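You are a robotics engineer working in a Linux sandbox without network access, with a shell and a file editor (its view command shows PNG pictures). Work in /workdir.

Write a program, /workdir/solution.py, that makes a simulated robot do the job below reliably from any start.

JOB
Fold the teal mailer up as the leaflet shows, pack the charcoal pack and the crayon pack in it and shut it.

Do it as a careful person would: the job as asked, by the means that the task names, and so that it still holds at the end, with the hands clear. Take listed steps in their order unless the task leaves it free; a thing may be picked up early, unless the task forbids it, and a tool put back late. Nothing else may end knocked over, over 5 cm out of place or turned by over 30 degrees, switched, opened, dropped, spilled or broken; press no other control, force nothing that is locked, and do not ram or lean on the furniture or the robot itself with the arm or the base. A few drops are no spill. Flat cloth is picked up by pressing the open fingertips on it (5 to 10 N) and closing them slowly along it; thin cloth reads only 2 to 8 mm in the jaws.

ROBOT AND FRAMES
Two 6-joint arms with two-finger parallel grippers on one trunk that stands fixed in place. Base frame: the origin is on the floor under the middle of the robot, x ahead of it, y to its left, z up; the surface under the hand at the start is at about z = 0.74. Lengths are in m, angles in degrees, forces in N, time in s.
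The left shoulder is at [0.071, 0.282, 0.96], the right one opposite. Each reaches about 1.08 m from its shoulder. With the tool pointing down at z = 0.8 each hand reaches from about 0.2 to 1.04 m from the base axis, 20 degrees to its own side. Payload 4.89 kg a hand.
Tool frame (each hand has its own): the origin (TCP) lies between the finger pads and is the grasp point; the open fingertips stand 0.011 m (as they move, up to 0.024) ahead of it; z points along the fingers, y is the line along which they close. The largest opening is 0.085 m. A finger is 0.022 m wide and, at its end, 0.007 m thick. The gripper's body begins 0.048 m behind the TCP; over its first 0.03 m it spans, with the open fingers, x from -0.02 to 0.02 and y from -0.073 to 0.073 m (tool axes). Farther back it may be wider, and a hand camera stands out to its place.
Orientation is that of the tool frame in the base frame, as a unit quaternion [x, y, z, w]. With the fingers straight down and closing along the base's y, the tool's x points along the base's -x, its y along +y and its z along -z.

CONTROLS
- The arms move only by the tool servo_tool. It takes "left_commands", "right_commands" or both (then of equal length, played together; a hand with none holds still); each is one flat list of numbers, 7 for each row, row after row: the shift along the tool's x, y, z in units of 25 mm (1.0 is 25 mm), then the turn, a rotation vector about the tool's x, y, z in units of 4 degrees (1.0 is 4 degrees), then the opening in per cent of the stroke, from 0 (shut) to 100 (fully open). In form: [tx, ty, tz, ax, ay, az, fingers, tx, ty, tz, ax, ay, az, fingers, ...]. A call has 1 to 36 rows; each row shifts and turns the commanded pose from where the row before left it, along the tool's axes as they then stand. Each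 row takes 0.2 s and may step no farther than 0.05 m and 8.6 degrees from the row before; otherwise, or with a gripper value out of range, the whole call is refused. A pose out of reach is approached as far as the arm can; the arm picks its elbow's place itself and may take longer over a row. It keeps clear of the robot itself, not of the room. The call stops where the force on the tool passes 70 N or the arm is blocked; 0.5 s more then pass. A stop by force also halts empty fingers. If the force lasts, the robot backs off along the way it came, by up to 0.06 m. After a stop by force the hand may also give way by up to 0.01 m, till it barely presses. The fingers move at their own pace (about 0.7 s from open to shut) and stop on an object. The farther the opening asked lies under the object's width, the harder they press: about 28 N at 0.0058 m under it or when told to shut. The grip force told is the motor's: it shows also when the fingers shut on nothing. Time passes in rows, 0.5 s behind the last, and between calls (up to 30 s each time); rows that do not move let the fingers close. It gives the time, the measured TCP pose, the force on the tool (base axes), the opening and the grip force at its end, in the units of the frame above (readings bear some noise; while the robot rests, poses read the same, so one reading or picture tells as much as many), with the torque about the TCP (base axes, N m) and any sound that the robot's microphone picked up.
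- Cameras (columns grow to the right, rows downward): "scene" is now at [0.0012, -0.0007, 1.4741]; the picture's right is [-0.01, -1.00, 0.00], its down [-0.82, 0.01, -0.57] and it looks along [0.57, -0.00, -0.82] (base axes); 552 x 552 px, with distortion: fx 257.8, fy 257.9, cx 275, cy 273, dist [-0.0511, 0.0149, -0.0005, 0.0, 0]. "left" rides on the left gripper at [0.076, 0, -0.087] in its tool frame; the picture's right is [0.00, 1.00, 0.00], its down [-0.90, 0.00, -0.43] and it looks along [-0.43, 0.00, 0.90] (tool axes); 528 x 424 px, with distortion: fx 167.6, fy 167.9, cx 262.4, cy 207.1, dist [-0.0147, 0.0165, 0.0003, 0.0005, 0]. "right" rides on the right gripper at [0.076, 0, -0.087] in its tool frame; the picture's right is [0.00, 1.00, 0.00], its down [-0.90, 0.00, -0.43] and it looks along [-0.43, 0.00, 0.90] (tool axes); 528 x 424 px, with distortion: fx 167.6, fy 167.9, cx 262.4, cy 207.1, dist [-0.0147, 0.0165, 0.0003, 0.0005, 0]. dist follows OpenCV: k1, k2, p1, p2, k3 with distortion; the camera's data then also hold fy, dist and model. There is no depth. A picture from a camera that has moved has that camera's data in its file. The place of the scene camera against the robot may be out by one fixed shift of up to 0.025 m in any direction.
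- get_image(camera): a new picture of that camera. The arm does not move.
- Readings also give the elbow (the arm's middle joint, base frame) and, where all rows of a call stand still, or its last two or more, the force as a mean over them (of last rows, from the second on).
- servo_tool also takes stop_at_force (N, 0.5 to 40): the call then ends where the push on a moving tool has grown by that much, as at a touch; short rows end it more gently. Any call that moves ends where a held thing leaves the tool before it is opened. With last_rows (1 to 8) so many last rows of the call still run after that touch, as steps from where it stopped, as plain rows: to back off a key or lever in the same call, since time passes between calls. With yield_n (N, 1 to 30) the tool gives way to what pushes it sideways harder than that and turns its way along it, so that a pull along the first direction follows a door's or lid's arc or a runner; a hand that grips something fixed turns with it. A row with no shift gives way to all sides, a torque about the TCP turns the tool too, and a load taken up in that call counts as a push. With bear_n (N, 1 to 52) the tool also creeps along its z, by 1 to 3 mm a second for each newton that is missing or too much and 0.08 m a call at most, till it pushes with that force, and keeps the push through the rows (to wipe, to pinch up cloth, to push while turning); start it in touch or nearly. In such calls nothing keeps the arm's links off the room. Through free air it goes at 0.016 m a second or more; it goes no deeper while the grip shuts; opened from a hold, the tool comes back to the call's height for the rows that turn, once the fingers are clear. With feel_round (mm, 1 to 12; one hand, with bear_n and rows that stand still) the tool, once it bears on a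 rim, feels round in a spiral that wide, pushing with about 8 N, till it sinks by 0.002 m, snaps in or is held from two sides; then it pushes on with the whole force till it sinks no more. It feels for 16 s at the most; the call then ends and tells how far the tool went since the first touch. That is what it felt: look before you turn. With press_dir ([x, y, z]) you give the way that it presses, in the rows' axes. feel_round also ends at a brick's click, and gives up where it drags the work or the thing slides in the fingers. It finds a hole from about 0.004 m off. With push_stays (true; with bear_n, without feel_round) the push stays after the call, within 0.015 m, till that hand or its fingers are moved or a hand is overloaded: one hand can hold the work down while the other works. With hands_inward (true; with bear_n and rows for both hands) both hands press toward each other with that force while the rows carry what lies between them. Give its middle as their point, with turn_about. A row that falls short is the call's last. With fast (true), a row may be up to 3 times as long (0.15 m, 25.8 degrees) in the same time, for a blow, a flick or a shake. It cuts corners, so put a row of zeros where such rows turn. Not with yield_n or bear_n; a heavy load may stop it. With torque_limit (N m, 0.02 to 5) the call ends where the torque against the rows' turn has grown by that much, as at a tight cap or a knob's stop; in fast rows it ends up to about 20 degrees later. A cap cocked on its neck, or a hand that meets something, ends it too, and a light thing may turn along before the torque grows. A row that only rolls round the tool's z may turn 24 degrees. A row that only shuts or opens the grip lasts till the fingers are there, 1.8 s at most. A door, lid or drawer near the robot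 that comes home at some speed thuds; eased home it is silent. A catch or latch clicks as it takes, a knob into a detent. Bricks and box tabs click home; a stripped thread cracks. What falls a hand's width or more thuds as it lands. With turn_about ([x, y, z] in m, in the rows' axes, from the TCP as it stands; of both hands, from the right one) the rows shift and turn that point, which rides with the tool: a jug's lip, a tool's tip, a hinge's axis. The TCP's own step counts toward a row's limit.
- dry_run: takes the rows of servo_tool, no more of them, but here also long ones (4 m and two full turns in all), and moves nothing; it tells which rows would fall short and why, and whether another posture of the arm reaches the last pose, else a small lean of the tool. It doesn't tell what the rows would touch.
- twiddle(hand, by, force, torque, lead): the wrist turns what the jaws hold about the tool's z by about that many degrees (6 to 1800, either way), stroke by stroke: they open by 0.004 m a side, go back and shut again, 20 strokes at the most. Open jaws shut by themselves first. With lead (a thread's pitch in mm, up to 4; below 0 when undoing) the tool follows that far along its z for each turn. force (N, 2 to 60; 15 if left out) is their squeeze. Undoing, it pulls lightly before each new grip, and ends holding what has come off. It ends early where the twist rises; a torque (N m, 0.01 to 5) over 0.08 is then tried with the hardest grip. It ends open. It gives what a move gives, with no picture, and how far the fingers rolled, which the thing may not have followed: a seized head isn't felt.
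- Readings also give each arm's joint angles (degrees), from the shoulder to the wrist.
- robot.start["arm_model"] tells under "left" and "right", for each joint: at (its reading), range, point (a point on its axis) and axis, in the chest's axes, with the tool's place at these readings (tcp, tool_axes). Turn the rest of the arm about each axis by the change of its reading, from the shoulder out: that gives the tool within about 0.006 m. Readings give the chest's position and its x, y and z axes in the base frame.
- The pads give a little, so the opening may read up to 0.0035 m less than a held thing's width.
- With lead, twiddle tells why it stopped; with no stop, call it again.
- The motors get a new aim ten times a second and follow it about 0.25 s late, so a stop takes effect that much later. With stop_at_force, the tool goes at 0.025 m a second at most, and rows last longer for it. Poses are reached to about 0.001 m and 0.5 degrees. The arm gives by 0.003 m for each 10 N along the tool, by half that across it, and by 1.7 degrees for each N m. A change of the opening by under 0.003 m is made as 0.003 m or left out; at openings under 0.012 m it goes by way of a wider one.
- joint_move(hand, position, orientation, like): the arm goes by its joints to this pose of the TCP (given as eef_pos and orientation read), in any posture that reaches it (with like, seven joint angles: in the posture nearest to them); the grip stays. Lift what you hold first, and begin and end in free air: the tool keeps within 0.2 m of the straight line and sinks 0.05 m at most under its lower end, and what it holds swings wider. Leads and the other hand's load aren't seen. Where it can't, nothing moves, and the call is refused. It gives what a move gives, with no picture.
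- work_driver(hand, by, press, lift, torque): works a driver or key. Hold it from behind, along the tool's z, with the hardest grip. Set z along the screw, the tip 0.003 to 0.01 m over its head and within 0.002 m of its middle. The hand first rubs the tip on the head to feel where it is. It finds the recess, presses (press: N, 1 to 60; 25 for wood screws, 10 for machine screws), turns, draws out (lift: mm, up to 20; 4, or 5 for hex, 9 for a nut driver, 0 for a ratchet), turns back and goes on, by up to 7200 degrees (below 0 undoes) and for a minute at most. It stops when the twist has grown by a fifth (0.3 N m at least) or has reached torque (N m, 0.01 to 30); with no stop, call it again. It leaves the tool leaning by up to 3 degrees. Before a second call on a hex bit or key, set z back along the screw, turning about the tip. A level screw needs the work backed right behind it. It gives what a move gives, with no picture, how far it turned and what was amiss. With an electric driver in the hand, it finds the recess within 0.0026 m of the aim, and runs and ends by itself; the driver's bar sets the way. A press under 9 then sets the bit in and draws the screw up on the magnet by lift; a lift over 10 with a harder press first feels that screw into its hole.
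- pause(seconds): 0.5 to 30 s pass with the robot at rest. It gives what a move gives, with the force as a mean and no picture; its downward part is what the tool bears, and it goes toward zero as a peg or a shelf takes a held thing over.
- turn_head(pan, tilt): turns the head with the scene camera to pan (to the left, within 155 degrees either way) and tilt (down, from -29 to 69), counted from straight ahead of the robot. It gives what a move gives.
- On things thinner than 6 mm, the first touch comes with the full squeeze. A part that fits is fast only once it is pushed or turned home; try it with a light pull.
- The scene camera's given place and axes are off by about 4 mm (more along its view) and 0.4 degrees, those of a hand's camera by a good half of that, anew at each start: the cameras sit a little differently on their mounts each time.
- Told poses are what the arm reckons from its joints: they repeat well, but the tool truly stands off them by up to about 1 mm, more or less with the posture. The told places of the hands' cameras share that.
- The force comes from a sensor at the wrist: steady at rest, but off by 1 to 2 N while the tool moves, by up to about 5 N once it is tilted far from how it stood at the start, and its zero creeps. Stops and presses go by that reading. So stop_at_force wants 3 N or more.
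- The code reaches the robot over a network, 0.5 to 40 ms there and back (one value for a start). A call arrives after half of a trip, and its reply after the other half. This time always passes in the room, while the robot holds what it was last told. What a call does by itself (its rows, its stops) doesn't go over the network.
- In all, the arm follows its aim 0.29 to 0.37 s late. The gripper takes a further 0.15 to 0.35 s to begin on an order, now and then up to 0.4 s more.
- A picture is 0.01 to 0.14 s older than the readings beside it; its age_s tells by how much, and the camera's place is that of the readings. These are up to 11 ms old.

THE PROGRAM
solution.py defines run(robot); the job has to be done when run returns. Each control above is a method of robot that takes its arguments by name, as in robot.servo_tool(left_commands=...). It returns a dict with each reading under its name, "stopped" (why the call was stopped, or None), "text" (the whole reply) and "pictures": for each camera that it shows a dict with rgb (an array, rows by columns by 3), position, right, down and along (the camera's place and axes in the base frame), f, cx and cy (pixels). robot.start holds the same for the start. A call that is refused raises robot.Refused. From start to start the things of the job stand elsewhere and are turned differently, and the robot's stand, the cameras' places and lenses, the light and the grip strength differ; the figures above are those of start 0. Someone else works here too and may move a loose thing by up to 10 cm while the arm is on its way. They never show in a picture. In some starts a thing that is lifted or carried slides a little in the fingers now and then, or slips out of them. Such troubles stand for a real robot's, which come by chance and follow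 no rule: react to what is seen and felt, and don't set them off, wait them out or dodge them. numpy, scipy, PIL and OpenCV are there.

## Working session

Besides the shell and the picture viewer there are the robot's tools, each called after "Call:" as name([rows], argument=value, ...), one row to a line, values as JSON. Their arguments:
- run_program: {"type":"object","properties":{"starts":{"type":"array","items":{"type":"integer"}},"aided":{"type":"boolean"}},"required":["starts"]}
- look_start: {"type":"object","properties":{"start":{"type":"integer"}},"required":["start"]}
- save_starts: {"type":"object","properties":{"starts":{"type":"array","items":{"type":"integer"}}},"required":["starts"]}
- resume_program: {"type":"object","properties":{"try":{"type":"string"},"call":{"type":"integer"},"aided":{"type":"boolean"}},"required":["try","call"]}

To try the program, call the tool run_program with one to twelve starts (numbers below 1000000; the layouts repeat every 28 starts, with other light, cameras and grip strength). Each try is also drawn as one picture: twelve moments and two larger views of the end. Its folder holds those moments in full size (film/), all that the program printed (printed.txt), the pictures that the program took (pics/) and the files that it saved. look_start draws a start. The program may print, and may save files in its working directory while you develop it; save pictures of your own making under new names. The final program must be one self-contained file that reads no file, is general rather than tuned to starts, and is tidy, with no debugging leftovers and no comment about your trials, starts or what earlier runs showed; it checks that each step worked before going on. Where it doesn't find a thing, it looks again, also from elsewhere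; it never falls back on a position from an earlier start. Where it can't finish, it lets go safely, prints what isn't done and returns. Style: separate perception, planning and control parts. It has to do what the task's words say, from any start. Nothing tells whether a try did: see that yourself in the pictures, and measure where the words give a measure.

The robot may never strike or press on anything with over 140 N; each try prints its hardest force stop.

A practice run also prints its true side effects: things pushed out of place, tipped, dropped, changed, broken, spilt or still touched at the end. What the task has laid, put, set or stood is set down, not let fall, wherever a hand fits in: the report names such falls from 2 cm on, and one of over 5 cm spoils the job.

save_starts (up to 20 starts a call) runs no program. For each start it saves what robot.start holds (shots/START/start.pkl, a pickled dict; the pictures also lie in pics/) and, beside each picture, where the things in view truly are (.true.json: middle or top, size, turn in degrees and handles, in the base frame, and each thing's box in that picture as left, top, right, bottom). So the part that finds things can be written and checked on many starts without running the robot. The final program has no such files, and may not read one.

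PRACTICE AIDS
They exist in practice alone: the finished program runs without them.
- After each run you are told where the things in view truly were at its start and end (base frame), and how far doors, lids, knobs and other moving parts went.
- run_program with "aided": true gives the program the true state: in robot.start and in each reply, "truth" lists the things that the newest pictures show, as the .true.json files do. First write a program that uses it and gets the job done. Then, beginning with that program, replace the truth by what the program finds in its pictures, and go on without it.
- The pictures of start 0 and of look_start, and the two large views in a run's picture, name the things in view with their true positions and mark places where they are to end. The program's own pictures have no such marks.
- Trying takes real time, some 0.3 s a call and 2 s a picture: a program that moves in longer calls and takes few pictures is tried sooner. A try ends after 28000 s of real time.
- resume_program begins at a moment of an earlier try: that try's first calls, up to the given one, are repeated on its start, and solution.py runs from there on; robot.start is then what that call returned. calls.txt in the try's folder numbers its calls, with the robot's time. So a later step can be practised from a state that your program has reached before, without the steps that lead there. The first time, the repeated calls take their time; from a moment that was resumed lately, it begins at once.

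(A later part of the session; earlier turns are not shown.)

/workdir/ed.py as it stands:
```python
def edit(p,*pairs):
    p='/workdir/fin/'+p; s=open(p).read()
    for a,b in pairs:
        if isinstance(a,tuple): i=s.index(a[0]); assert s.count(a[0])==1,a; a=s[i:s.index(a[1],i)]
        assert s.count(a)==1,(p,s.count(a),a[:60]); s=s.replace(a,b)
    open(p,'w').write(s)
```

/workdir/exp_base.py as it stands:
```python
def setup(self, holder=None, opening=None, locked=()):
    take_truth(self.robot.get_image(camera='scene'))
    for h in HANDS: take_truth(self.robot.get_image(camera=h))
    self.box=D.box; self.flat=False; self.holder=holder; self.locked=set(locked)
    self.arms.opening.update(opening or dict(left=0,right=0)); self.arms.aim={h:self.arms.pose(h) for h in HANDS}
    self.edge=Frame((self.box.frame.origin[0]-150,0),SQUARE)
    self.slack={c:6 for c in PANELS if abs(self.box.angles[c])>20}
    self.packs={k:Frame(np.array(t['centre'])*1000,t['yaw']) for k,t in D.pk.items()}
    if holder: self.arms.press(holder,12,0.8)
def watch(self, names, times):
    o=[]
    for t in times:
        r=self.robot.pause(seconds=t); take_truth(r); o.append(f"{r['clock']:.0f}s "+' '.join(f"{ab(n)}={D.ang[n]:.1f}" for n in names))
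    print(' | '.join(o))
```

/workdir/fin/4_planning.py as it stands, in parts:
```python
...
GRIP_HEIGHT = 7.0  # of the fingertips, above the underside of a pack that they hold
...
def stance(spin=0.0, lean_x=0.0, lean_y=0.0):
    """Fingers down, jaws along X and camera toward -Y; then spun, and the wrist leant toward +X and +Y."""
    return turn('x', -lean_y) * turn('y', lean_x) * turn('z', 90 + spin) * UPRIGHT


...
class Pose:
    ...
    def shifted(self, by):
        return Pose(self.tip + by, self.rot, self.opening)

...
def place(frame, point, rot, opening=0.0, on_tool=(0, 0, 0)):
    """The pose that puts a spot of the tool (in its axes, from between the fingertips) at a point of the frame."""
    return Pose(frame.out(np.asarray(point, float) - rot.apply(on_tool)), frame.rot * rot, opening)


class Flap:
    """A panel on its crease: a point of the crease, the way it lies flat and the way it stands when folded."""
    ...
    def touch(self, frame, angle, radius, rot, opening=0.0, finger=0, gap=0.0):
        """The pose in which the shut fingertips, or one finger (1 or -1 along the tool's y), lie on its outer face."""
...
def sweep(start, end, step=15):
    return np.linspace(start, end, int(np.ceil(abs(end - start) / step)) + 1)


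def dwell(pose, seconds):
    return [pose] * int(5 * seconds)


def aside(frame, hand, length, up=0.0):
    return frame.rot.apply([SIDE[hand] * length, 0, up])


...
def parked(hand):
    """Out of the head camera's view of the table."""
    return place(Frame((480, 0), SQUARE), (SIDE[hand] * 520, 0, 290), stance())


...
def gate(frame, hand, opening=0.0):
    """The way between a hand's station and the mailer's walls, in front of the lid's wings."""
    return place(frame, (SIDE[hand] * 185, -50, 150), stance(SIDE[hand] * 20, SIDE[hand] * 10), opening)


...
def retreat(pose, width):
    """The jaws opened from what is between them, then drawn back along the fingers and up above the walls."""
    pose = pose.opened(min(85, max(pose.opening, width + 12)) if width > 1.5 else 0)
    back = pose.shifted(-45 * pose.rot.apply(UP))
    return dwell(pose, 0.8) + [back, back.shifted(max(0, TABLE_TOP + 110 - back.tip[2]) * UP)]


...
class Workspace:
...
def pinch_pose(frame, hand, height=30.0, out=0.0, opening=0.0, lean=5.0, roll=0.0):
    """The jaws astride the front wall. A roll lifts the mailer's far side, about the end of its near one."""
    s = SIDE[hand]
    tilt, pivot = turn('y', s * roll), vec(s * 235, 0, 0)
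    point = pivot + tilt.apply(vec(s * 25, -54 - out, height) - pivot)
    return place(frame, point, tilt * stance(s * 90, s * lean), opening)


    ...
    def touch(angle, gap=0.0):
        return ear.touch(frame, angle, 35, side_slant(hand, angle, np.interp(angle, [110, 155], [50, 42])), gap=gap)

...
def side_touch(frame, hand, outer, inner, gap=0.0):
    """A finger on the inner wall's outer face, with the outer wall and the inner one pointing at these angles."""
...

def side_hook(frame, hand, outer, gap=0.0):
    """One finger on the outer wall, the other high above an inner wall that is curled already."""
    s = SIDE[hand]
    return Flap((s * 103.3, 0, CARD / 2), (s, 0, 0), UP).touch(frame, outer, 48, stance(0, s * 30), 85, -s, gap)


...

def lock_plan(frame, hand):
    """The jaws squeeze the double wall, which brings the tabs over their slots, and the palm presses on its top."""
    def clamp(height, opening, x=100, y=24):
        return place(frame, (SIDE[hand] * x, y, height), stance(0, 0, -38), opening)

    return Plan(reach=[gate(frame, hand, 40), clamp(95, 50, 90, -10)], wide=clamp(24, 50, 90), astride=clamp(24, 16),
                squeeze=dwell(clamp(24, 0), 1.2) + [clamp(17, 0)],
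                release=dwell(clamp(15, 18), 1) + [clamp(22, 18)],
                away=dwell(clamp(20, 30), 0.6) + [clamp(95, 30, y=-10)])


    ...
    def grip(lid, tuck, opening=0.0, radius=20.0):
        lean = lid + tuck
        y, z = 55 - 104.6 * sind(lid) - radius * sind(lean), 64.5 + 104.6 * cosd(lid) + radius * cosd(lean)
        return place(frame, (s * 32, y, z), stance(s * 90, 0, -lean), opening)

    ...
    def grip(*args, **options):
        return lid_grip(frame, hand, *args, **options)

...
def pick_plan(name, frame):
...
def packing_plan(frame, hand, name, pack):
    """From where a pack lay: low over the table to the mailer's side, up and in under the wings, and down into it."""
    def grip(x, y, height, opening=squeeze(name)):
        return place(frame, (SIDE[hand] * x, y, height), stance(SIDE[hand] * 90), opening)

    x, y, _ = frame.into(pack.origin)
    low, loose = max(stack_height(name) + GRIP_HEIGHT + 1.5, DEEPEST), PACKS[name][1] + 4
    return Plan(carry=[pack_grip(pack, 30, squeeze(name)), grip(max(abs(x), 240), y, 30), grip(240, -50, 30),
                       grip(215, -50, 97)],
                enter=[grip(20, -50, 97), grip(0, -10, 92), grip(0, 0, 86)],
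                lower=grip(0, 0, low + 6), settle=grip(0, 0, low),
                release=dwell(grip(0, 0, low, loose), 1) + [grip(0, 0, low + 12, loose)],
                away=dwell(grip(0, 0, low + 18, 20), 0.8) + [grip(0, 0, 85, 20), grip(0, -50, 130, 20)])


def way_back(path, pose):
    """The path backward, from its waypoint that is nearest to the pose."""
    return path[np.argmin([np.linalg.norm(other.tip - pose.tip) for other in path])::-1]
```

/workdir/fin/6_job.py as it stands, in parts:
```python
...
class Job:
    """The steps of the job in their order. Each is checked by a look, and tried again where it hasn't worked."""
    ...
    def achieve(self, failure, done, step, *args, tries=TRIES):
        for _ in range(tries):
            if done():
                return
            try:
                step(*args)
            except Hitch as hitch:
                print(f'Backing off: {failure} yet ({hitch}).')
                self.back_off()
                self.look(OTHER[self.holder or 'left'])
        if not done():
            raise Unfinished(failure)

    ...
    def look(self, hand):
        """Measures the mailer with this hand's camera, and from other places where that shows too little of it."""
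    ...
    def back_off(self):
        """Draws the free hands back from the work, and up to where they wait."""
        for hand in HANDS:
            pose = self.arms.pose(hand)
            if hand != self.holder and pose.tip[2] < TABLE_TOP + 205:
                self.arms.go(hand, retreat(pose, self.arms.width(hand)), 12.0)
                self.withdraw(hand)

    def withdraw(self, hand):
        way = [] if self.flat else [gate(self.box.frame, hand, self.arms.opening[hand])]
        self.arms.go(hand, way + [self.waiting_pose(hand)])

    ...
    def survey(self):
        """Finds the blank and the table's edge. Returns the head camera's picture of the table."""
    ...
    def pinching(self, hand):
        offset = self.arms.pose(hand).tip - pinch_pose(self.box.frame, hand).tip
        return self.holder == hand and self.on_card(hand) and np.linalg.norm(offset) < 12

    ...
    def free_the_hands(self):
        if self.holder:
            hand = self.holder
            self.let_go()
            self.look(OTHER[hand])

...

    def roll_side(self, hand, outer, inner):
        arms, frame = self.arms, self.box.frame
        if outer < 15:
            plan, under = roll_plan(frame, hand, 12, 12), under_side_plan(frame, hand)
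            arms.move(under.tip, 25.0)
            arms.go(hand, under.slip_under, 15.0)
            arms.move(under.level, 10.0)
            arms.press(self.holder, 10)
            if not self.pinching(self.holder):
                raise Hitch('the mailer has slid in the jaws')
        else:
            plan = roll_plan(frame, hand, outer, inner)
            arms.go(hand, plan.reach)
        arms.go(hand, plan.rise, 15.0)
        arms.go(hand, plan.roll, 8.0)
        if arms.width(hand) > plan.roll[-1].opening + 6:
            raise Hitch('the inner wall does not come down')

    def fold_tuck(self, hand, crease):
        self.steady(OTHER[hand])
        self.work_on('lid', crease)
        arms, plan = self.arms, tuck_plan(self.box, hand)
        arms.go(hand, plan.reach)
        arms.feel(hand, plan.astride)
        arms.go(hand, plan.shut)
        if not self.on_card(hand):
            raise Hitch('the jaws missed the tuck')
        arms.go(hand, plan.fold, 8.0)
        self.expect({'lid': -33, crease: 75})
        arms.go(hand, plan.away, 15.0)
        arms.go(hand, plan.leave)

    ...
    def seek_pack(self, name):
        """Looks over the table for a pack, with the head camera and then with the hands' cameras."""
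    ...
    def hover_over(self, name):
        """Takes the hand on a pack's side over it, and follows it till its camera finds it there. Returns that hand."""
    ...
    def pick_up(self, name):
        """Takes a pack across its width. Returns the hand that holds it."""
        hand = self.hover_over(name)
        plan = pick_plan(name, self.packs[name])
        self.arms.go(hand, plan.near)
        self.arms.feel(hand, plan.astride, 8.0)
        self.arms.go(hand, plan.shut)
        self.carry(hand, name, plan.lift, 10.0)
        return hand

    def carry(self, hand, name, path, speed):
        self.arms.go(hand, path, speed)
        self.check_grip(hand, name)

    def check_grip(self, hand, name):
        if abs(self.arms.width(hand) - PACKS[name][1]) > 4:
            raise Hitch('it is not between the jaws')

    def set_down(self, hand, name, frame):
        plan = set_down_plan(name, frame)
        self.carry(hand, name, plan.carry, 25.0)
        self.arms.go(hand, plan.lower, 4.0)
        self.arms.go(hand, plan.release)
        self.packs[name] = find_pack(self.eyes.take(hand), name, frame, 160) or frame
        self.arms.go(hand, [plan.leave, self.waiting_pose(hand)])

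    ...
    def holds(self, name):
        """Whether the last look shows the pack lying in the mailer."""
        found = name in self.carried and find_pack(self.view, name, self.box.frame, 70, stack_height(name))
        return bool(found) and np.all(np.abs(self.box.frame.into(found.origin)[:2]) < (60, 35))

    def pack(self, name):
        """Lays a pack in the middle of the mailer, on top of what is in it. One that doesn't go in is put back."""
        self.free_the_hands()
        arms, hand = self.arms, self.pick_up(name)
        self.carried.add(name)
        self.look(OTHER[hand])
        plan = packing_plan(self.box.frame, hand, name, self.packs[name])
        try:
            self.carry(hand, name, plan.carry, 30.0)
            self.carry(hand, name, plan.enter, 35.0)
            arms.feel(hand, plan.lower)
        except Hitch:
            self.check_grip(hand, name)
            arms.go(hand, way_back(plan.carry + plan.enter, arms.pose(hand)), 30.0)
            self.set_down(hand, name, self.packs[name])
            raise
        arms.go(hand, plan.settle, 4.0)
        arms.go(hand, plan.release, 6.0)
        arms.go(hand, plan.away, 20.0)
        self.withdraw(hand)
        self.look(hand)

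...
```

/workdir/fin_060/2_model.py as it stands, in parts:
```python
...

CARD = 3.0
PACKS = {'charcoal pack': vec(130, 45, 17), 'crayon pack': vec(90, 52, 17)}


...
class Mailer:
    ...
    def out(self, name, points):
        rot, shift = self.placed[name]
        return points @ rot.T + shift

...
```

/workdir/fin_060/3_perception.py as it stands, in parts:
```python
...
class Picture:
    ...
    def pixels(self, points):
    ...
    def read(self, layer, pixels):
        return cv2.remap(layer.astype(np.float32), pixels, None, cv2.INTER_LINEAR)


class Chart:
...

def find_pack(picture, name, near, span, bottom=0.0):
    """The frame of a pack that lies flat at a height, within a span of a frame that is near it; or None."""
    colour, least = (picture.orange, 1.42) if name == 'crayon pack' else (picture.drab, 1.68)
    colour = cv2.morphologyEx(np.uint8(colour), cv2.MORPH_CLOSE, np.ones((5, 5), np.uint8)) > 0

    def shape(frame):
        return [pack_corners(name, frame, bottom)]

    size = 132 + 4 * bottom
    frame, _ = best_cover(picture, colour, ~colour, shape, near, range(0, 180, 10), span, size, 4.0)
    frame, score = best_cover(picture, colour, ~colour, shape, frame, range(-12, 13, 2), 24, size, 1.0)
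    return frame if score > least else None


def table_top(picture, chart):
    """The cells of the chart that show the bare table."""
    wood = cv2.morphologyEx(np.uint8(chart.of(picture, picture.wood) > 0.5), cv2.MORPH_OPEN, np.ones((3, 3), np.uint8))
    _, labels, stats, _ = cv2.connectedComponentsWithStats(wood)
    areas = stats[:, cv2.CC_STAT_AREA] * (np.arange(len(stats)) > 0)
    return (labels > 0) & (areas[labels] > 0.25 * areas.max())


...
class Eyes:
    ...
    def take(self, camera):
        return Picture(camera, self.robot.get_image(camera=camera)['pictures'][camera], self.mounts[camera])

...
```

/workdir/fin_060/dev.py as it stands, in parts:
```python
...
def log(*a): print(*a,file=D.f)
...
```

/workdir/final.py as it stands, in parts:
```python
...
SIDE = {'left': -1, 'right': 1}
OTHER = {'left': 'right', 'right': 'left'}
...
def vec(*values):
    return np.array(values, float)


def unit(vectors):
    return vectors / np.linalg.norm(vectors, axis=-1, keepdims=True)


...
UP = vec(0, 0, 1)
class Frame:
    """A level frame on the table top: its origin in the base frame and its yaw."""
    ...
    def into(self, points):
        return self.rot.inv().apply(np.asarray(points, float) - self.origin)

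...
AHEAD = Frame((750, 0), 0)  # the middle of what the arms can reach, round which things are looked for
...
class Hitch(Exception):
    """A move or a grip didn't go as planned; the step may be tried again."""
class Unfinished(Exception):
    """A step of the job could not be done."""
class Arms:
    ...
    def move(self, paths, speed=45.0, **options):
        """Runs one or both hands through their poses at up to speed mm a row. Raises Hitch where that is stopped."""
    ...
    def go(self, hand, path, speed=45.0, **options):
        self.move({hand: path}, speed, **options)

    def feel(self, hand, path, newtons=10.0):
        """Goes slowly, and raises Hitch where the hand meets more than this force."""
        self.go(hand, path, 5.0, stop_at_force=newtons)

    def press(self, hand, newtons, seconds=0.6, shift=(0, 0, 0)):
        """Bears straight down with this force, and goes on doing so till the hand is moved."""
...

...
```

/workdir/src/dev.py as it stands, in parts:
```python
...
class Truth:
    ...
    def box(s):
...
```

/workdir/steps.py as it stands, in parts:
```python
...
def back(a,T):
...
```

```bash
cd /workdir && cp -r fin fin_063 && cat > /tmp/e1.py <<'EOF'
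exec(open('ed.py').read())
edit('3_perception.py',
(('def find_pack(', '    def shape(frame):'), '''def pack_pixels(picture, name):
    """The pixels that have a pack's colour, with its print filled in."""
    colour = picture.orange if name == 'crayon pack' else picture.drab
    return cv2.morphologyEx(np.uint8(colour), cv2.MORPH_CLOSE, np.ones((5, 5), np.uint8)) > 0


def find_pack(picture, name, near, span, bottom=0.0):
    """The frame of a pack that lies flat at a height, within a span of a frame that is near it; or None."""
    colour, least = pack_pixels(picture, name), 1.42 if name == 'crayon pack' else 1.68

'''),
('''def table_top(picture, chart):''', '''def pack_end(picture, name, start, ahead):
    """How far a pack reaches from a point of its underside, along a level line that passes under the camera."""
    _, width, height = PACKS[name]
    lengths = np.arange(10.0, 124.0)
    line = start + np.outer(lengths, ahead) + np.outer(lengths > (picture.eye - start) @ ahead, height * UP)
    across = np.outer(np.linspace(-0.35, 0.35, 9) * width, np.cross(UP, ahead))
    share = picture.read(pack_pixels(picture, name), picture.pixels(line[:, None] + across)).mean(1)
    return lengths[np.cumsum(share - 0.5).argmax()]


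def table_top(picture, chart):'''))
edit('4_planning.py',
(('def side_hook(', 'def lock_plan('), '''def side_hook(frame, hand, outer, gap=0.0, opening=85.0):
    """One finger on the outer wall, the other above an inner wall that is curled already."""
    s = SIDE[hand]
    return Flap((s * 103.3, 0, CARD / 2), (s, 0, 0), UP).touch(frame, outer, 48, stance(0, s * 30), opening, -s, gap)


def under_side_plan(frame, hand):
    """The holding hand tips the mailer, so that the other one's fingers get under its flat side, and sets it back."""
    holder = OTHER[hand]
    under = place(frame, (SIDE[hand] * 216, -10, 8), stance(0, SIDE[hand] * 45))
    beside = [under.shifted(aside(frame, hand, 50, 60)), under.shifted(aside(frame, hand, 45, 5))]
    return Plan(tip={holder: [pinch_pose(frame, holder, 31), pinch_pose(frame, holder, 32, roll=5.5)], hand: beside},
                slip_under=under,
                level={holder: pinch_pose(frame, holder), hand: side_touch(frame, hand, 12, 12)},
                give_up={holder: pinch_pose(frame, holder), hand: beside[::-1]})


def roll_plan(frame, hand, outer, inner):
    """From these angles on, the outer wall is pushed up and the inner one rolled over into the mailer.

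    The fingers go low before they close, or they would drag the inner wall's tabs into the floor. An inner wall
    that has been bent before turns about its own crease first, so the finger comes down nearer to that."""
    def straddle(inside, outside, height):
        return place(frame, (SIDE[hand] * (inside + outside) / 2, 0, height), stance(), outside - inside)

    bend, rising = inner - outer, (*sweep(outer, 90), 90)
    if bend > 60:
        ready, rise = side_hook(frame, hand, outer, 16), [side_hook(frame, hand, angle) for angle in rising]
        roll = dwell(side_hook(frame, hand, 90, opening=50), 0.6)
    else:
        ready = side_touch(frame, hand, outer, inner, 12)
        rise = [side_touch(frame, hand, angle, angle + bend) for angle in rising]
        roll = [side_touch(frame, hand, 90, angle) for angle in sweep(100 + bend, 165 if bend else 230, 16)]
    if bend:
        roll += [straddle(66, 110, 60), straddle(66, 106, 45)]
    roll += [straddle(*at) for at in ((64, 108, 12), (76, 106, 12), (84, 105, 13), (92, 105, 14), (92, 105, 14))]
    return Plan(reach=[gate(frame, hand), ready.shifted(aside(frame, hand, 25, 70)), ready],
                rise=rise, roll=[pose for pose in roll for _ in range(2)])


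'''),
('''                away=dwell(grip(0, 0, low + 18, 20), 0.8) + [grip(0, 0, 85, 20), grip(0, -50, 130, 20)])''',
'''                narrow=dwell(grip(0, 0, low + 18, 20), 0.8), away=[grip(0, 0, 85, 20), grip(0, -50, 130, 20)])'''))
edit('2_model.py', ("CARD = 3.0\n", "CARD = 3.0\nINSIDE = vec(189, 105)  # of the folded mailer\n"))
edit('6_job.py',
('''                self.back_off()
                self.look(OTHER[self.holder or 'left'])
''', '''                self.back_off()
                self.free_the_hands()
                self.look('right')
'''),
(('    def roll_side(', '    def fold_tuck('), '''    def get_under_side(self, hand):
        arms, plan = self.arms, under_side_plan(self.box.frame, hand)
        arms.move(plan.tip, 25.0)
        try:
            arms.feel(hand, plan.slip_under, 6.0)
        except Hitch:
            arms.move(plan.give_up, 10.0)
            raise
        arms.move(plan.level, 10.0)
        arms.press(self.holder, 10)
        if not self.pinching(self.holder):
            raise Hitch('the mailer has slid in the jaws')

    def roll_side(self, hand, outer, inner):
        if outer < 15:
            plan = roll_plan(self.box.frame, hand, 12, 12)
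            self.get_under_side(hand)
        else:
            plan = roll_plan(self.box.frame, hand, outer, inner)
            self.arms.go(hand, plan.reach)
        self.arms.go(hand, plan.rise, 15.0)
        self.arms.go(hand, plan.roll, 8.0, stop_at_force=30.0)
        if self.arms.width(hand) > plan.roll[-1].opening + 6:
            raise Hitch('the inner wall does not come down')

'''),
('''        self.arms.go(hand, plan.shut)
        self.carry(hand, name, plan.lift, 10.0)
''', '''        self.arms.go(hand, plan.shut)
        self.check_balance(hand, name)
        self.carry(hand, name, plan.lift, 10.0)
'''),
('''    def set_down(self, hand, name, frame):''', '''    def check_balance(self, hand, name):
        """Raises Hitch unless the hand's camera shows that the jaws hold the pack by its middle."""
        self.check_grip(hand, name)
        pose = self.arms.pose(hand)
        ahead = unit(pose.rot.apply([1, 0, 0]) * (1, 1, 0))
        if abs(pack_end(self.eyes.take(hand), name, pose.tip - GRIP_HEIGHT * UP, ahead) - PACKS[name][0] / 2) > 15:
            raise Hitch('the jaws are off its middle')

    def set_down(self, hand, name, frame):'''),
('''        return bool(found) and np.all(np.abs(self.box.frame.into(found.origin)[:2]) < (60, 35))''',
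'''        return bool(found) and all(np.abs(self.box.frame.into(found.origin)[:2]) < (INSIDE - PACKS[name][:2]) / 2 + 5)'''),
(('''            self.carry(hand, name, plan.enter, 35.0)''', '''        self.withdraw(hand)
        self.look(hand)

    # ---- the lid'''), '''            arms.go(hand, plan.enter, 35.0)
            self.check_balance(hand, name)
            arms.feel(hand, plan.lower)
            arms.go(hand, plan.settle, 4.0)
            arms.go(hand, plan.release, 6.0)
            arms.go(hand, plan.narrow)
            if arms.width(hand) > plan.narrow[-1].opening + 6:
                raise Hitch('it has not come to lie flat')
        except Hitch:
            self.check_grip(hand, name)
            arms.go(hand, way_back(plan.carry + plan.enter, arms.pose(hand)), 30.0)
            self.set_down(hand, name, self.packs[name])
            raise
        arms.go(hand, plan.away, 20.0)
'''))
EOF
python3 /tmp/e1.py && cat >> fin/dev.py <<'EOF'
_pe=pack_end
def pack_end(picture,name,start,ahead):
    e=_pe(picture,name,start,ahead); t=picture.rec['packs'].get(name); picture.rec['end']=(name,start,ahead)
    true=t and (np.array(t['centre'])*1000-start)@ahead
    log(f"  END {picture.rec['n']} {name[:2]} off {e-PACKS[name][0]/2:.0f} true {true if true is None else round(true)} tilt {t and t['tilt']}"+(' BAD' if t and abs(true-e+PACKS[name][0]/2)>7 else '')); return e
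EOF
cat exp_base.py > exp.py; cat >> exp.py <<'EOF'
def do(self):
    scene=self.survey()
    rng=np.random.default_rng(int(self.box.frame.yaw*100)%1000)
    for name in PACKS:
        self.packs[name] = find_pack(scene, name, AHEAD, 640) or self.seek_pack(name)
        for off in (0, rng.choice([-1,1])*rng.uniform(15,35)):
            try:
                hand=self.hover_over(name); f=self.packs[name]
                plan = pick_plan(name, Frame(f.out((off,0,0)),f.yaw))
                self.arms.go(hand, plan.near); self.arms.feel(hand, plan.astride, 8.0); self.arms.go(hand, plan.shut)
                self.check_balance(hand,name)
            except Hitch as h: log('HITCH',h)
            self.arms.go(hand, retreat(self.arms.pose(hand), self.arms.width(hand)), 20.0)
        self.arms.go(hand,parked(hand))
    raise Unfinished('exp')
Job.do=do
Job.leave=lambda s:None
EOF
bash mk.sh
```

```text
(no output)
```

Call:
run_program(starts=[100,101,102,103,104,105,106,107], aided=true)

```text
start 100: the program ran to its end; ended at 57 s after 36 calls; force stops 0; side effects: none; picture: runs/068_start100/film.png
truly, at the start (base frame, m): teal mailer middle [0.718, -0.078, 0.741], turned -50.0 degrees; charcoal pack middle [0.831, 0.291, 0.748], turned -98.0 degrees; teal mailer inside top [0.721, -0.075, 0.743], turned -50.0 degrees; crayon pack middle [0.83, -0.394, 0.748], turned -130.0 degrees; teal mailer left inner wall middle [0.586, 0.078, 0.741], turned to 0.0 degrees (shut 90.0, open 0.0); teal mailer left wall top middle [0.608, 0.052, 0.741], turned to 0.0 degrees (shut 90.0, open 0.0); teal mailer right front ear middle [0.734, -0.227, 0.741], turned to -0.0 degrees (shut 90.0, open 0.0); teal mailer left outer wall middle [0.63, 0.025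, 0.741], turned to -0.0 degrees (shut 90.0, open 0.0); teal mailer left back ear middle [0.702, 0.071, 0.741], turned to 0.0 degrees (shut 90.0, open 0.0); teal mailer front wall middle [0.653, -0.133, 0.741], turned to 0.0 degrees (shut 90.0, open 0.0); teal mailer left front ear middle [0.574, -0.038, 0.741], turned to -0.0 degrees (shut 90.0, open 0.0); teal mailer left lid wing middle [0.773, 0.12, 0.741], turned to 0.0 degrees (shut 90.0, open 0.0); teal mailer right outer wall middle [0.805, -0.181, 0.741], turned to -0.0 degrees (shut 90.0, open 0.0); teal mailer right wall top middle [0.828, -0.207, 0.741], turned to 0.0 degrees (shut 90.0, open 0.0); teal mailer right inner wall middle [0.85, -0.234, 0.741], turned to 0.0 degrees (shut 90.0, open 0.0); teal mailer back wall middle [0.783, -0.022, 0.741], turned to -0.0 degrees (shut 90.0, open 0.0)
truly, at the end (base frame, m): teal mailer middle [0.718, -0.078, 0.741], turned -50.0 degrees; charcoal pack middle [0.829, 0.291, 0.748], turned -98.0 degrees; teal mailer inside top [0.721, -0.075, 0.743], turned -50.0 degrees; crayon pack middle [0.831, -0.394, 0.748], turned -130.0 degrees
truly, parts that move: teal mailer left inner wall turns from 90 (shut) to 0 (open) degrees: 0 at the start, 0 to 0 on the way, 0 at the end; teal mailer left wall top turns from 90 (shut) to 0 (open) degrees: 0 at the start, 0 to 0 on the way, 0 at the end; teal mailer right front ear turns from 90 (shut) to 0 (open) degrees: -0 at the start, -0 to -0 on the way, -0 at the end; teal mailer left outer wall turns from 90 (shut) to 0 (open) degrees: -0 at the start, -0 to -0 on the way, -0 at the end; teal mailer left back ear turns from 90 (shut) to 0 (open) degrees: 0 at the start, 0 to 0 on the way, 0 at the end; teal mailer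 front wall turns from 90 (shut) to 0 (open) degrees: 0 at the start, 0 to 0 on the way, 0 at the end; teal mailer left front ear turns from 90 (shut) to 0 (open) degrees: -0 at the start, -0 to -0 on the way, -0 at the end; teal mailer left lid wing turns from 90 (shut) to 0 (open) degrees: 0 at the start, 0 to 0 on the way, 0 at the end
Stopped: exp. Not done: folding the mailer, packing the charcoal pack, packing the crayon pack, shutting the mailer.

start 101: the program ran to its end; ended at 56 s after 36 calls; force stops 0; side effects: none; picture: runs/068_start101/film.png
truly, at the start (base frame, m): teal mailer middle [0.533, 0.107, 0.741], turned -66.0 degrees; charcoal pack middle [0.512, 0.406, 0.748], turned -151.0 degrees; teal mailer inside top [0.536, 0.109, 0.743], turned -66.0 degrees; crayon pack middle [0.628, -0.239, 0.748], turned 77.0 degrees; teal mailer left lid wing middle [0.64, 0.282, 0.741], turned to 0.0 degrees (shut 90.0, open 0.0); teal mailer right inner wall middle [0.616, -0.079, 0.741], turned to 0.0 degrees (shut 90.0, open 0.0); teal mailer right wall top middle [0.602, -0.048, 0.741], turned to 0.0 degrees (shut 90.0, open 0.0); teal mailer right front ear middle [0.507, -0.04, 0.741], turned to -0.0 degrees (shut 90.0, open 0.0); teal mailer right outer wall middle [0.588, -0.016, 0.741], turned to -0.0 degrees (shut 90.0, open 0.0); teal mailer left back ear middle [0.559, 0.255, 0.741], turned to 0.0 degrees (shut 90.0, open 0.0); teal mailer lid middle [0.687, 0.177, 0.741], turned to -0.0 degrees (shut 90.0, open 0.0); teal mailer right back ear middle [0.66, 0.029, 0.741], turned to 0.0 degrees (shut 90.0, open 0.0); teal mailer tuck flap middle [0.76, 0.21, 0.741], turned to -0.0 degrees (shut 90.0, open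 0.0); teal mailer front wall middle [0.455, 0.072, 0.741], turned to 0.0 degrees (shut 90.0, open 0.0); teal mailer left wall top middle [0.463, 0.262, 0.741], turned to 0.0 degrees (shut 90.0, open 0.0); teal mailer back wall middle [0.611, 0.143, 0.741], turned to -0.0 degrees (shut 90.0, open 0.0)
truly, at the end (base frame, m): teal mailer middle [0.533, 0.107, 0.741], turned -66.0 degrees; charcoal pack middle [0.514, 0.401, 0.748], turned -152.0 degrees; teal mailer inside top [0.536, 0.109, 0.743], turned -66.0 degrees; crayon pack middle [0.63, -0.24, 0.748], turned 76.0 degrees; teal mailer left inner wall middle [0.449, 0.294, 0.741], turned to 0.0 degrees (shut 90.0, open 0.0); teal mailer left wall top middle [0.463, 0.262, 0.741], turned to 0.0 degrees (shut 90.0, open 0.0); teal mailer left back ear middle [0.559, 0.255, 0.741], turned to 0.0 degrees (shut 90.0, open 0.0); teal mailer left lid wing middle [0.64, 0.282, 0.741], turned to 0.0 degrees (shut 90.0, open 0.0); teal mailer left outer wall middle [0.477, 0.231, 0.741], turned to -0.0 degrees (shut 90.0, open 0.0)
truly, parts that move: teal mailer left lid wing turns from 90 (shut) to 0 (open) degrees: 0 at the start, 0 to 0 on the way, 0 at the end; teal mailer right inner wall turns from 90 (shut) to 0 (open) degrees: 0 at the start, 0 to 0 on the way, 0 at the end; teal mailer right wall top turns from 90 (shut) to 0 (open) degrees: 0 at the start, 0 to 0 on the way, 0 at the end; teal mailer right front ear turns from 90 (shut) to 0 (open) degrees: -0 at the start, -0 to -0 on the way, -0 at the end; teal mailer right outer wall turns from 90 (shut) to 0 (open) degrees: -0 at the start, -0 to -0 on the way, -0 at the end; teal mailer left back ear turns from 90 (shut) to 0 (open) degrees: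 0 at the start, 0 to 0 on the way, 0 at the end; teal mailer lid turns from 90 (shut) to 0 (open) degrees: -0 at the start, -0 to -0 on the way, -0 at the end; teal mailer right back ear turns from 90 (shut) to 0 (open) degrees: 0 at the start, 0 to 0 on the way, 0 at the end
Stopped: exp. Not done: folding the mailer, packing the charcoal pack, packing the crayon pack, shutting the mailer.

start 102: the program ran to its end; ended at 57 s after 36 calls; force stops 0; side effects: none; picture: runs/068_start102/film.png
truly, at the start (base frame, m): teal mailer middle [0.615, 0.031, 0.741], turned -112.0 degrees; charcoal pack middle [0.705, 0.465, 0.748], turned 55.0 degrees; teal mailer inside top [0.619, 0.029, 0.743], turned -112.0 degrees; crayon pack middle [0.568, -0.32, 0.748], turned -132.0 degrees; teal mailer left front ear middle [0.584, 0.177, 0.741], turned to -0.0 degrees (shut 90.0, open 0.0); teal mailer left wall top middle [0.679, 0.188, 0.741], turned to 0.0 degrees (shut 90.0, open 0.0); teal mailer left inner wall middle [0.692, 0.22, 0.741], turned to 0.0 degrees (shut 90.0, open 0.0); teal mailer left outer wall middle [0.666, 0.156, 0.741], turned to -0.0 degrees (shut 90.0, open 0.0); teal mailer right wall top middle [0.55, -0.126, 0.741], turned to 0.0 degrees (shut 90.0, open 0.0); teal mailer right inner wall middle [0.537, -0.158, 0.741], turned to 0.0 degrees (shut 90.0, open 0.0); teal mailer right outer wall middle [0.564, -0.094, 0.741], turned to -0.0 degrees (shut 90.0, open 0.0); teal mailer front wall middle [0.536, 0.063, 0.741], turned to 0.0 degrees (shut 90.0, open 0.0); teal mailer right front ear middle [0.49, -0.052, 0.741], turned to -0.0 degrees (shut 90.0, open 0.0); teal mailer right back ear middle [0.646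, -0.115, 0.741], turned to 0.0 degrees (shut 90.0, open 0.0); teal mailer left back ear middle [0.74, 0.114, 0.741], turned to 0.0 degrees (shut 90.0, open 0.0); teal mailer right lid wing middle [0.728, -0.14, 0.741], turned to 0.0 degrees (shut 90.0, open 0.0)
truly, at the end (base frame, m): teal mailer middle [0.615, 0.031, 0.741], turned -112.0 degrees; charcoal pack middle [0.706, 0.464, 0.748], turned 54.0 degrees; teal mailer inside top [0.619, 0.029, 0.743], turned -112.0 degrees; crayon pack middle [0.57, -0.323, 0.748], turned -132.0 degrees
truly, parts that move: teal mailer left front ear turns from 90 (shut) to 0 (open) degrees: -0 at the start, -0 to -0 on the way, -0 at the end; teal mailer left wall top turns from 90 (shut) to 0 (open) degrees: 0 at the start, 0 to 0 on the way, 0 at the end; teal mailer left inner wall turns from 90 (shut) to 0 (open) degrees: 0 at the start, 0 to 0 on the way, 0 at the end; teal mailer left outer wall turns from 90 (shut) to 0 (open) degrees: -0 at the start, -0 to -0 on the way, -0 at the end; teal mailer right wall top turns from 90 (shut) to 0 (open) degrees: 0 at the start, 0 to 0 on the way, 0 at the end; teal mailer right inner wall turns from 90 (shut) to 0 (open) degrees: 0 at the start, 0 to 0 on the way, 0 at the end; teal mailer right outer wall turns from 90 (shut) to 0 (open) degrees: -0 at the start, -0 to -0 on the way, -0 at the end; teal mailer front wall turns from 90 (shut) to 0 (open) degrees: 0 at the start, 0 to 0 on the way, 0 at the end
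Stopped: exp. Not done: folding the mailer, packing the charcoal pack, packing the crayon pack, shutting the mailer.

start 103: the program ran to its end; ended at 56 s after 36 calls; force stops 0; side effects: none; picture: runs/068_start103/film.png
truly, at the start (base frame, m): teal mailer middle [0.679, 0.125, 0.741], turned -178.0 degrees; charcoal pack middle [0.628, 0.374, 0.748], turned 52.0 degrees; teal mailer inside top [0.679, 0.121, 0.743], turned -178.0 degrees; crayon pack middle [0.544, -0.186, 0.748], turned 58.0 degrees; teal mailer right lid wing middle [0.571, -0.049, 0.741], turned to 0.0 degrees (shut 90.0, open 0.0); teal mailer tuck flap middle [0.689, -0.125, 0.741], turned to -0.0 degrees (shut 90.0, open 0.0); teal mailer right back ear middle [0.559, 0.036, 0.741], turned to 0.0 degrees (shut 90.0, open 0.0); teal mailer front wall middle [0.676, 0.21, 0.741], turned to 0.0 degrees (shut 90.0, open 0.0); teal mailer lid middle [0.686, -0.044, 0.741], turned to -0.0 degrees (shut 90.0, open 0.0); teal mailer right front ear middle [0.552, 0.204, 0.741], turned to -0.0 degrees (shut 90.0, open 0.0); teal mailer back wall middle [0.683, 0.039, 0.741], turned to -0.0 degrees (shut 90.0, open 0.0); teal mailer left front ear middle [0.799, 0.214, 0.741], turned to -0.0 degrees (shut 90.0, open 0.0); teal mailer right outer wall middle [0.544, 0.12, 0.741], turned to -0.0 degrees (shut 90.0, open 0.0); teal mailer right wall top middle [0.509, 0.118, 0.741], turned to -0.0 degrees (shut 90.0, open 0.0); teal mailer right inner wall middle [0.475, 0.117, 0.741], turned to 0.0 degrees (shut 90.0, open 0.0); teal mailer left lid wing middle [0.801, -0.04, 0.741], turned to 0.0 degrees (shut 90.0, open 0.0)
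truly, at the end (base frame, m): teal mailer middle [0.679, 0.125, 0.741], turned -178.0 degrees; charcoal pack middle [0.628, 0.372, 0.748], turned 52.0 degrees; teal mailer inside top [0.679, 0.121, 0.743], turned -178.0 degrees; crayon pack middle [0.545, -0.187, 0.748], turned 58.0 degrees; teal mailer right front ear middle [0.552, 0.204, 0.741], turned to -0.0 degrees (shut 90.0, open 0.0)
truly, parts that move: teal mailer right lid wing turns from 90 (shut) to 0 (open) degrees: 0 at the start, 0 to 0 on the way, 0 at the end; teal mailer tuck flap turns from 90 (shut) to 0 (open) degrees: -0 at the start, -0 to -0 on the way, -0 at the end; teal mailer right back ear turns from 90 (shut) to 0 (open) degrees: 0 at the start, 0 to 0 on the way, 0 at the end; teal mailer front wall turns from 90 (shut) to 0 (open) degrees: 0 at the start, 0 to 0 on the way, 0 at the end; teal mailer lid turns from 90 (shut) to 0 (open) degrees: -0 at the start, -0 to -0 on the way, -0 at the end; teal mailer right front ear turns from 90 (shut) to 0 (open) degrees: -0 at the start, -0 to -0 on the way, -0 at the end; teal mailer back wall turns from 90 (shut) to 0 (open) degrees: -0 at the start, -0 to -0 on the way, -0 at the end; teal mailer left front ear turns from 90 (shut) to 0 (open) degrees: -0 at the start, -0 to -0 on the way, -0 at the end
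Stopped: exp. Not done: folding the mailer, packing the charcoal pack, packing the crayon pack, shutting the mailer.

start 104: the program ran to its end; ended at 59 s after 36 calls; force stops 0; side effects: none; picture: runs/068_start104/film.png
truly, at the start (base frame, m): teal mailer middle [0.68, 0.152, 0.741], turned -104.0 degrees; charcoal pack middle [0.786, 0.478, 0.748], turned 3.0 degrees; teal mailer inside top [0.684, 0.151, 0.743], turned -104.0 degrees; crayon pack middle [0.78, -0.187, 0.748], turned -111.0 degrees; teal mailer left front ear middle [0.628, 0.292, 0.741], turned to -0.0 degrees (shut 90.0, open 0.0); teal mailer left wall top middle [0.72, 0.317, 0.741], turned to 0.0 degrees (shut 90.0, open 0.0); teal mailer left outer wall middle [0.712, 0.283, 0.741], turned to -0.0 degrees (shut 90.0, open 0.0); teal mailer left inner wall middle [0.728, 0.351, 0.741], turned to 0.0 degrees (shut 90.0, open 0.0); teal mailer right inner wall middle [0.632, -0.046, 0.741], turned to 0.0 degrees (shut 90.0, open 0.0); teal mailer front wall middle [0.597, 0.172, 0.741], turned to 0.0 degrees (shut 90.0, open 0.0); teal mailer right wall top middle [0.641, -0.013, 0.741], turned to 0.0 degrees (shut 90.0, open 0.0); teal mailer left back ear middle [0.791, 0.253, 0.741], turned to 0.0 degrees (shut 90.0, open 0.0); teal mailer right back ear middle [0.733, 0.012, 0.741], turned to 0.0 degrees (shut 90.0, open 0.0); teal mailer right outer wall middle [0.649, 0.021, 0.741], turned to -0.0 degrees (shut 90.0, open 0.0); teal mailer right lid wing middle [0.818, 0.0, 0.741], turned to 0.0 degrees (shut 90.0, open 0.0); teal mailer back wall middle [0.764, 0.132, 0.741], turned to -0.0 degrees (shut 90.0, open 0.0)
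truly, at the end (base frame, m): teal mailer middle [0.68, 0.152, 0.741], turned -104.0 degrees; charcoal pack middle [0.786, 0.486, 0.748], turned 3.0 degrees; teal mailer inside top [0.684, 0.151, 0.743], turned -104.0 degrees; crayon pack middle [0.787, -0.191, 0.748], turned -113.0 degrees; teal mailer left front ear middle [0.628, 0.292, 0.741], turned to -0.0 degrees (shut 90.0, open 0.0); teal mailer left inner wall middle [0.728, 0.351, 0.741], turned to 0.0 degrees (shut 90.0, open 0.0); teal mailer left wall top middle [0.72, 0.317, 0.741], turned to 0.0 degrees (shut 90.0, open 0.0)
truly, parts that move: teal mailer left front ear turns from 90 (shut) to 0 (open) degrees: -0 at the start, -0 to -0 on the way, -0 at the end; teal mailer left wall top turns from 90 (shut) to 0 (open) degrees: 0 at the start, 0 to 0 on the way, 0 at the end; teal mailer left outer wall turns from 90 (shut) to 0 (open) degrees: -0 at the start, -0 to -0 on the way, -0 at the end; teal mailer left inner wall turns from 90 (shut) to 0 (open) degrees: 0 at the start, 0 to 0 on the way, 0 at the end; teal mailer right inner wall turns from 90 (shut) to 0 (open) degrees: 0 at the start, 0 to 0 on the way, 0 at the end; teal mailer front wall turns from 90 (shut) to 0 (open) degrees: 0 at the start, 0 to 0 on the way, 0 at the end; teal mailer right wall top turns from 90 (shut) to 0 (open) degrees: 0 at the start, 0 to 0 on the way, 0 at the end; teal mailer left back ear turns from 90 (shut) to 0 (open) degrees: 0 at the start, 0 to 0 on the way, 0 at the end
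Stopped: exp. Not done: folding the mailer, packing the charcoal pack, packing the crayon pack, shutting the mailer.

start 105: the program ran to its end; ended at 55 s after 36 calls; force stops 0; side effects: none; picture: runs/068_start105/film.png
truly, at the start (base frame, m): teal mailer middle [0.687, 0.109, 0.741], turned 124.0 degrees; charcoal pack middle [0.918, 0.248, 0.748], turned 116.0 degrees; teal mailer inside top [0.684, 0.106, 0.743], turned 124.0 degrees; crayon pack middle [0.734, -0.278, 0.748], turned 100.0 degrees; teal mailer left lid wing middle [0.609, -0.081, 0.741], turned to 0.0 degrees (shut 90.0, open 0.0); teal mailer right front ear middle [0.689, 0.258, 0.741], turned to -0.0 degrees (shut 90.0, open 0.0); teal mailer left back ear middle [0.685, -0.041, 0.741], turned to 0.0 degrees (shut 90.0, open 0.0); teal mailer right outer wall middle [0.613, 0.221, 0.741], turned to -0.0 degrees (shut 90.0, open 0.0); teal mailer right wall top middle [0.593, 0.25, 0.741], turned to 0.0 degrees (shut 90.0, open 0.0); teal mailer right inner wall middle [0.574, 0.279, 0.741], turned to 0.0 degrees (shut 90.0, open 0.0); teal mailer tuck flap middle [0.479, -0.029, 0.741], turned to -0.0 degrees (shut 90.0, open 0.0); teal mailer front wall middle [0.758, 0.156, 0.741], turned to 0.0 degrees (shut 90.0, open 0.0); teal mailer lid middle [0.546, 0.015, 0.741], turned to -0.0 degrees (shut 90.0, open 0.0); teal mailer back wall middle [0.616, 0.061, 0.741], turned to -0.0 degrees (shut 90.0, open 0.0); teal mailer right back ear middle [0.549, 0.165, 0.741], turned to 0.0 degrees (shut 90.0, open 0.0); teal mailer left wall top middle [0.781, -0.033, 0.741], turned to 0.0 degrees (shut 90.0, open 0.0)
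truly, at the end (base frame, m): teal mailer middle [0.687, 0.109, 0.741], turned 124.0 degrees; charcoal pack middle [0.917, 0.247, 0.748], turned 116.0 degrees; teal mailer inside top [0.684, 0.106, 0.743], turned 124.0 degrees; crayon pack middle [0.736, -0.277, 0.748], turned 100.0 degrees; teal mailer right inner wall middle [0.574, 0.279, 0.741], turned to 0.0 degrees (shut 90.0, open 0.0); teal mailer right wall top middle [0.593, 0.25, 0.741], turned to 0.0 degrees (shut 90.0, open 0.0)
truly, parts that move: teal mailer left lid wing turns from 90 (shut) to 0 (open) degrees: 0 at the start, 0 to 0 on the way, 0 at the end; teal mailer right front ear turns from 90 (shut) to 0 (open) degrees: -0 at the start, -0 to -0 on the way, -0 at the end; teal mailer left back ear turns from 90 (shut) to 0 (open) degrees: 0 at the start, 0 to 0 on the way, 0 at the end; teal mailer right outer wall turns from 90 (shut) to 0 (open) degrees: -0 at the start, -0 to -0 on the way, -0 at the end; teal mailer right wall top turns from 90 (shut) to 0 (open) degrees: 0 at the start, 0 to 0 on the way, 0 at the end; teal mailer right inner wall turns from 90 (shut) to 0 (open) degrees: 0 at the start, 0 to 0 on the way, 0 at the end; teal mailer tuck flap turns from 90 (shut) to 0 (open) degrees: -0 at the start, -0 to -0 on the way, -0 at the end; teal mailer front wall turns from 90 (shut) to 0 (open) degrees: 0 at the start, 0 to 0 on the way, 0 at the end
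Stopped: exp. Not done: folding the mailer, packing the charcoal pack, packing the crayon pack, shutting the mailer.

start 106: the program ran to its end; ended at 54 s after 36 calls; force stops 0; side effects: none; picture: runs/068_start106/film.png
truly, at the start (base frame, m): teal mailer middle [0.628, 0.024, 0.741], turned -19.0 degrees; charcoal pack middle [0.59, 0.372, 0.748], turned -128.0 degrees; teal mailer inside top [0.629, 0.028, 0.743], turned -19.0 degrees; crayon pack middle [0.743, -0.231, 0.748], turned 139.0 degrees; teal mailer left lid wing middle [0.575, 0.223, 0.741], turned to 0.0 degrees (shut 90.0, open 0.0); teal mailer tuck flap middle [0.711, 0.26, 0.741], turned to -0.0 degrees (shut 90.0, open 0.0); teal mailer lid middle [0.684, 0.184, 0.741], turned to -0.0 degrees (shut 90.0, open 0.0); teal mailer left back ear middle [0.539, 0.145, 0.741], turned to 0.0 degrees (shut 90.0, open 0.0); teal mailer back wall middle [0.656, 0.105, 0.741], turned to -0.0 degrees (shut 90.0, open 0.0); teal mailer right front ear middle [0.717, -0.096, 0.741], turned to -0.0 degrees (shut 90.0, open 0.0); teal mailer right lid wing middle [0.793, 0.146, 0.741], turned to 0.0 degrees (shut 90.0, open 0.0); teal mailer front wall middle [0.6, -0.056, 0.741], turned to 0.0 degrees (shut 90.0, open 0.0); teal mailer left outer wall middle [0.501, 0.069, 0.741], turned to -0.0 degrees (shut 90.0, open 0.0); teal mailer left wall top middle [0.468, 0.081, 0.741], turned to -0.0 degrees (shut 90.0, open 0.0); teal mailer right back ear middle [0.773, 0.063, 0.741], turned to 0.0 degrees (shut 90.0, open 0.0); teal mailer left inner wall middle [0.435, 0.092, 0.741], turned to -0.0 degrees (shut 90.0, open 0.0)
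truly, at the end (base frame, m): teal mailer middle [0.628, 0.024, 0.741], turned -19.0 degrees; charcoal pack middle [0.592, 0.371, 0.748], turned -128.0 degrees; teal mailer inside top [0.629, 0.028, 0.743], turned -19.0 degrees; crayon pack middle [0.747, -0.229, 0.748], turned 139.0 degrees; teal mailer left lid wing middle [0.575, 0.223, 0.741], turned to 0.0 degrees (shut 90.0, open 0.0)
truly, parts that move: teal mailer left lid wing turns from 90 (shut) to 0 (open) degrees: 0 at the start, 0 to 0 on the way, 0 at the end; teal mailer tuck flap turns from 90 (shut) to 0 (open) degrees: -0 at the start, -0 to -0 on the way, -0 at the end; teal mailer lid turns from 90 (shut) to 0 (open) degrees: -0 at the start, -0 to -0 on the way, -0 at the end; teal mailer left back ear turns from 90 (shut) to 0 (open) degrees: 0 at the start, 0 to 0 on the way, 0 at the end; teal mailer back wall turns from 90 (shut) to 0 (open) degrees: -0 at the start, -0 to -0 on the way, -0 at the end; teal mailer right front ear turns from 90 (shut) to 0 (open) degrees: -0 at the start, -0 to -0 on the way, -0 at the end; teal mailer right lid wing turns from 90 (shut) to 0 (open) degrees: 0 at the start, 0 to 0 on the way, 0 at the end; teal mailer front wall turns from 90 (shut) to 0 (open) degrees: 0 at the start, 0 to 0 on the way, 0 at the end
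Stopped: exp. Not done: folding the mailer, packing the charcoal pack, packing the crayon pack, shutting the mailer.

start 107: the program ran to its end; ended at 62 s after 35 calls; force stops 0; side effects: none; picture: runs/068_start107/film.png
truly, at the start (base frame, m): teal mailer middle [0.767, 0.049, 0.741], turned -143.0 degrees; charcoal pack middle [0.653, 0.44, 0.748], turned 120.0 degrees; teal mailer inside top [0.769, 0.046, 0.743], turned -143.0 degrees; crayon pack middle [0.657, -0.245, 0.748], turned 90.0 degrees; teal mailer right inner wall middle [0.604, -0.074, 0.741], turned to 0.0 degrees (shut 90.0, open 0.0); teal mailer left front ear middle [0.814, 0.191, 0.741], turned to -0.0 degrees (shut 90.0, open 0.0); teal mailer right wall top middle [0.631, -0.054, 0.741], turned to 0.0 degrees (shut 90.0, open 0.0); teal mailer right back ear middle [0.719, -0.093, 0.741], turned to 0.0 degrees (shut 90.0, open 0.0); teal mailer right lid wing middle [0.778, -0.156, 0.741], turned to 0.0 degrees (shut 90.0, open 0.0); teal mailer right outer wall middle [0.659, -0.032, 0.741], turned to -0.0 degrees (shut 90.0, open 0.0); teal mailer front wall middle [0.715, 0.117, 0.741], turned to 0.0 degrees (shut 90.0, open 0.0); teal mailer right front ear middle [0.617, 0.041, 0.741], turned to -0.0 degrees (shut 90.0, open 0.0); teal mailer left wall top middle [0.902, 0.152, 0.741], turned to 0.0 degrees (shut 90.0, open 0.0); teal mailer left outer wall middle [0.874, 0.131, 0.741], turned to -0.0 degrees (shut 90.0, open 0.0); teal mailer left inner wall middle [0.929, 0.173, 0.741], turned to 0.0 degrees (shut 90.0, open 0.0); teal mailer back wall middle [0.818, -0.019, 0.741], turned to -0.0 degrees (shut 90.0, open 0.0)
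truly, at the end (base frame, m): teal mailer middle [0.767, 0.049, 0.741], turned -143.0 degrees; charcoal pack middle [0.744, 0.474, 0.748], turned 121.0 degrees; teal mailer inside top [0.769, 0.046, 0.743], turned -143.0 degrees; crayon pack middle [0.655, -0.245, 0.748], turned 90.0 degrees
truly, parts that move: teal mailer right inner wall turns from 90 (shut) to 0 (open) degrees: 0 at the start, 0 to 0 on the way, 0 at the end; teal mailer left front ear turns from 90 (shut) to 0 (open) degrees: -0 at the start, -0 to -0 on the way, -0 at the end; teal mailer right wall top turns from 90 (shut) to 0 (open) degrees: 0 at the start, 0 to 0 on the way, 0 at the end; teal mailer right back ear turns from 90 (shut) to 0 (open) degrees: 0 at the start, 0 to 0 on the way, 0 at the end; teal mailer right lid wing turns from 90 (shut) to 0 (open) degrees: 0 at the start, 0 to 0 on the way, 0 at the end; teal mailer right outer wall turns from 90 (shut) to 0 (open) degrees: -0 at the start, -0 to -0 on the way, -0 at the end; teal mailer front wall turns from 90 (shut) to 0 (open) degrees: 0 at the start, 0 to 0 on the way, 0 at the end; teal mailer right front ear turns from 90 (shut) to 0 (open) degrees: -0 at the start, -0 to -0 on the way, -0 at the end
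Stopped: exp. Not done: folding the mailer, packing the charcoal pack, packing the crayon pack, shutting the mailer.
```

```bash
cd /workdir && for r in runs/068_*; do echo $r $(grep -hE "END|HITCH" $r/log.txt | sed -E 's/END [0-9]+//; s/HITCH the jaws are off its middle/!/; s/tilt 0//'); done
```

```text
runs/068_start100 ch off 1 true -3 ch off 21 true 18 ! cr off 1 true -2 cr off -19 true -21 !
runs/068_start101 ch off -1 true -3 ch off 25 true 23 ! cr off 0 true 0 cr off -33 true -31 !
runs/068_start102 ch off 1 true 2 ch off 24 true 25 ! cr off -1 true 0 cr off 3 true 21 BAD
runs/068_start103 ch off -2 true -2 ch off 14 true 15 cr off 0 true 2 cr off -21 true -17 !
runs/068_start104 ch off -2 true -3 ch off -24 true -26 ! cr off -3 true -1 cr off 28 true 30 !
runs/068_start105 ch off -1 true -5 ch off 21 true 17 ! cr off -1 true -2 cr off 25 true 24 !
runs/068_start106 ch off 0 true -1 ch off 27 true 27 ! cr off 1 true 0 cr off -25 true -26 !
runs/068_start107 ch off 5 true -3 BAD HITCH it is not between the jaws cr off -2 true -2 cr off 23 true 21 !
```

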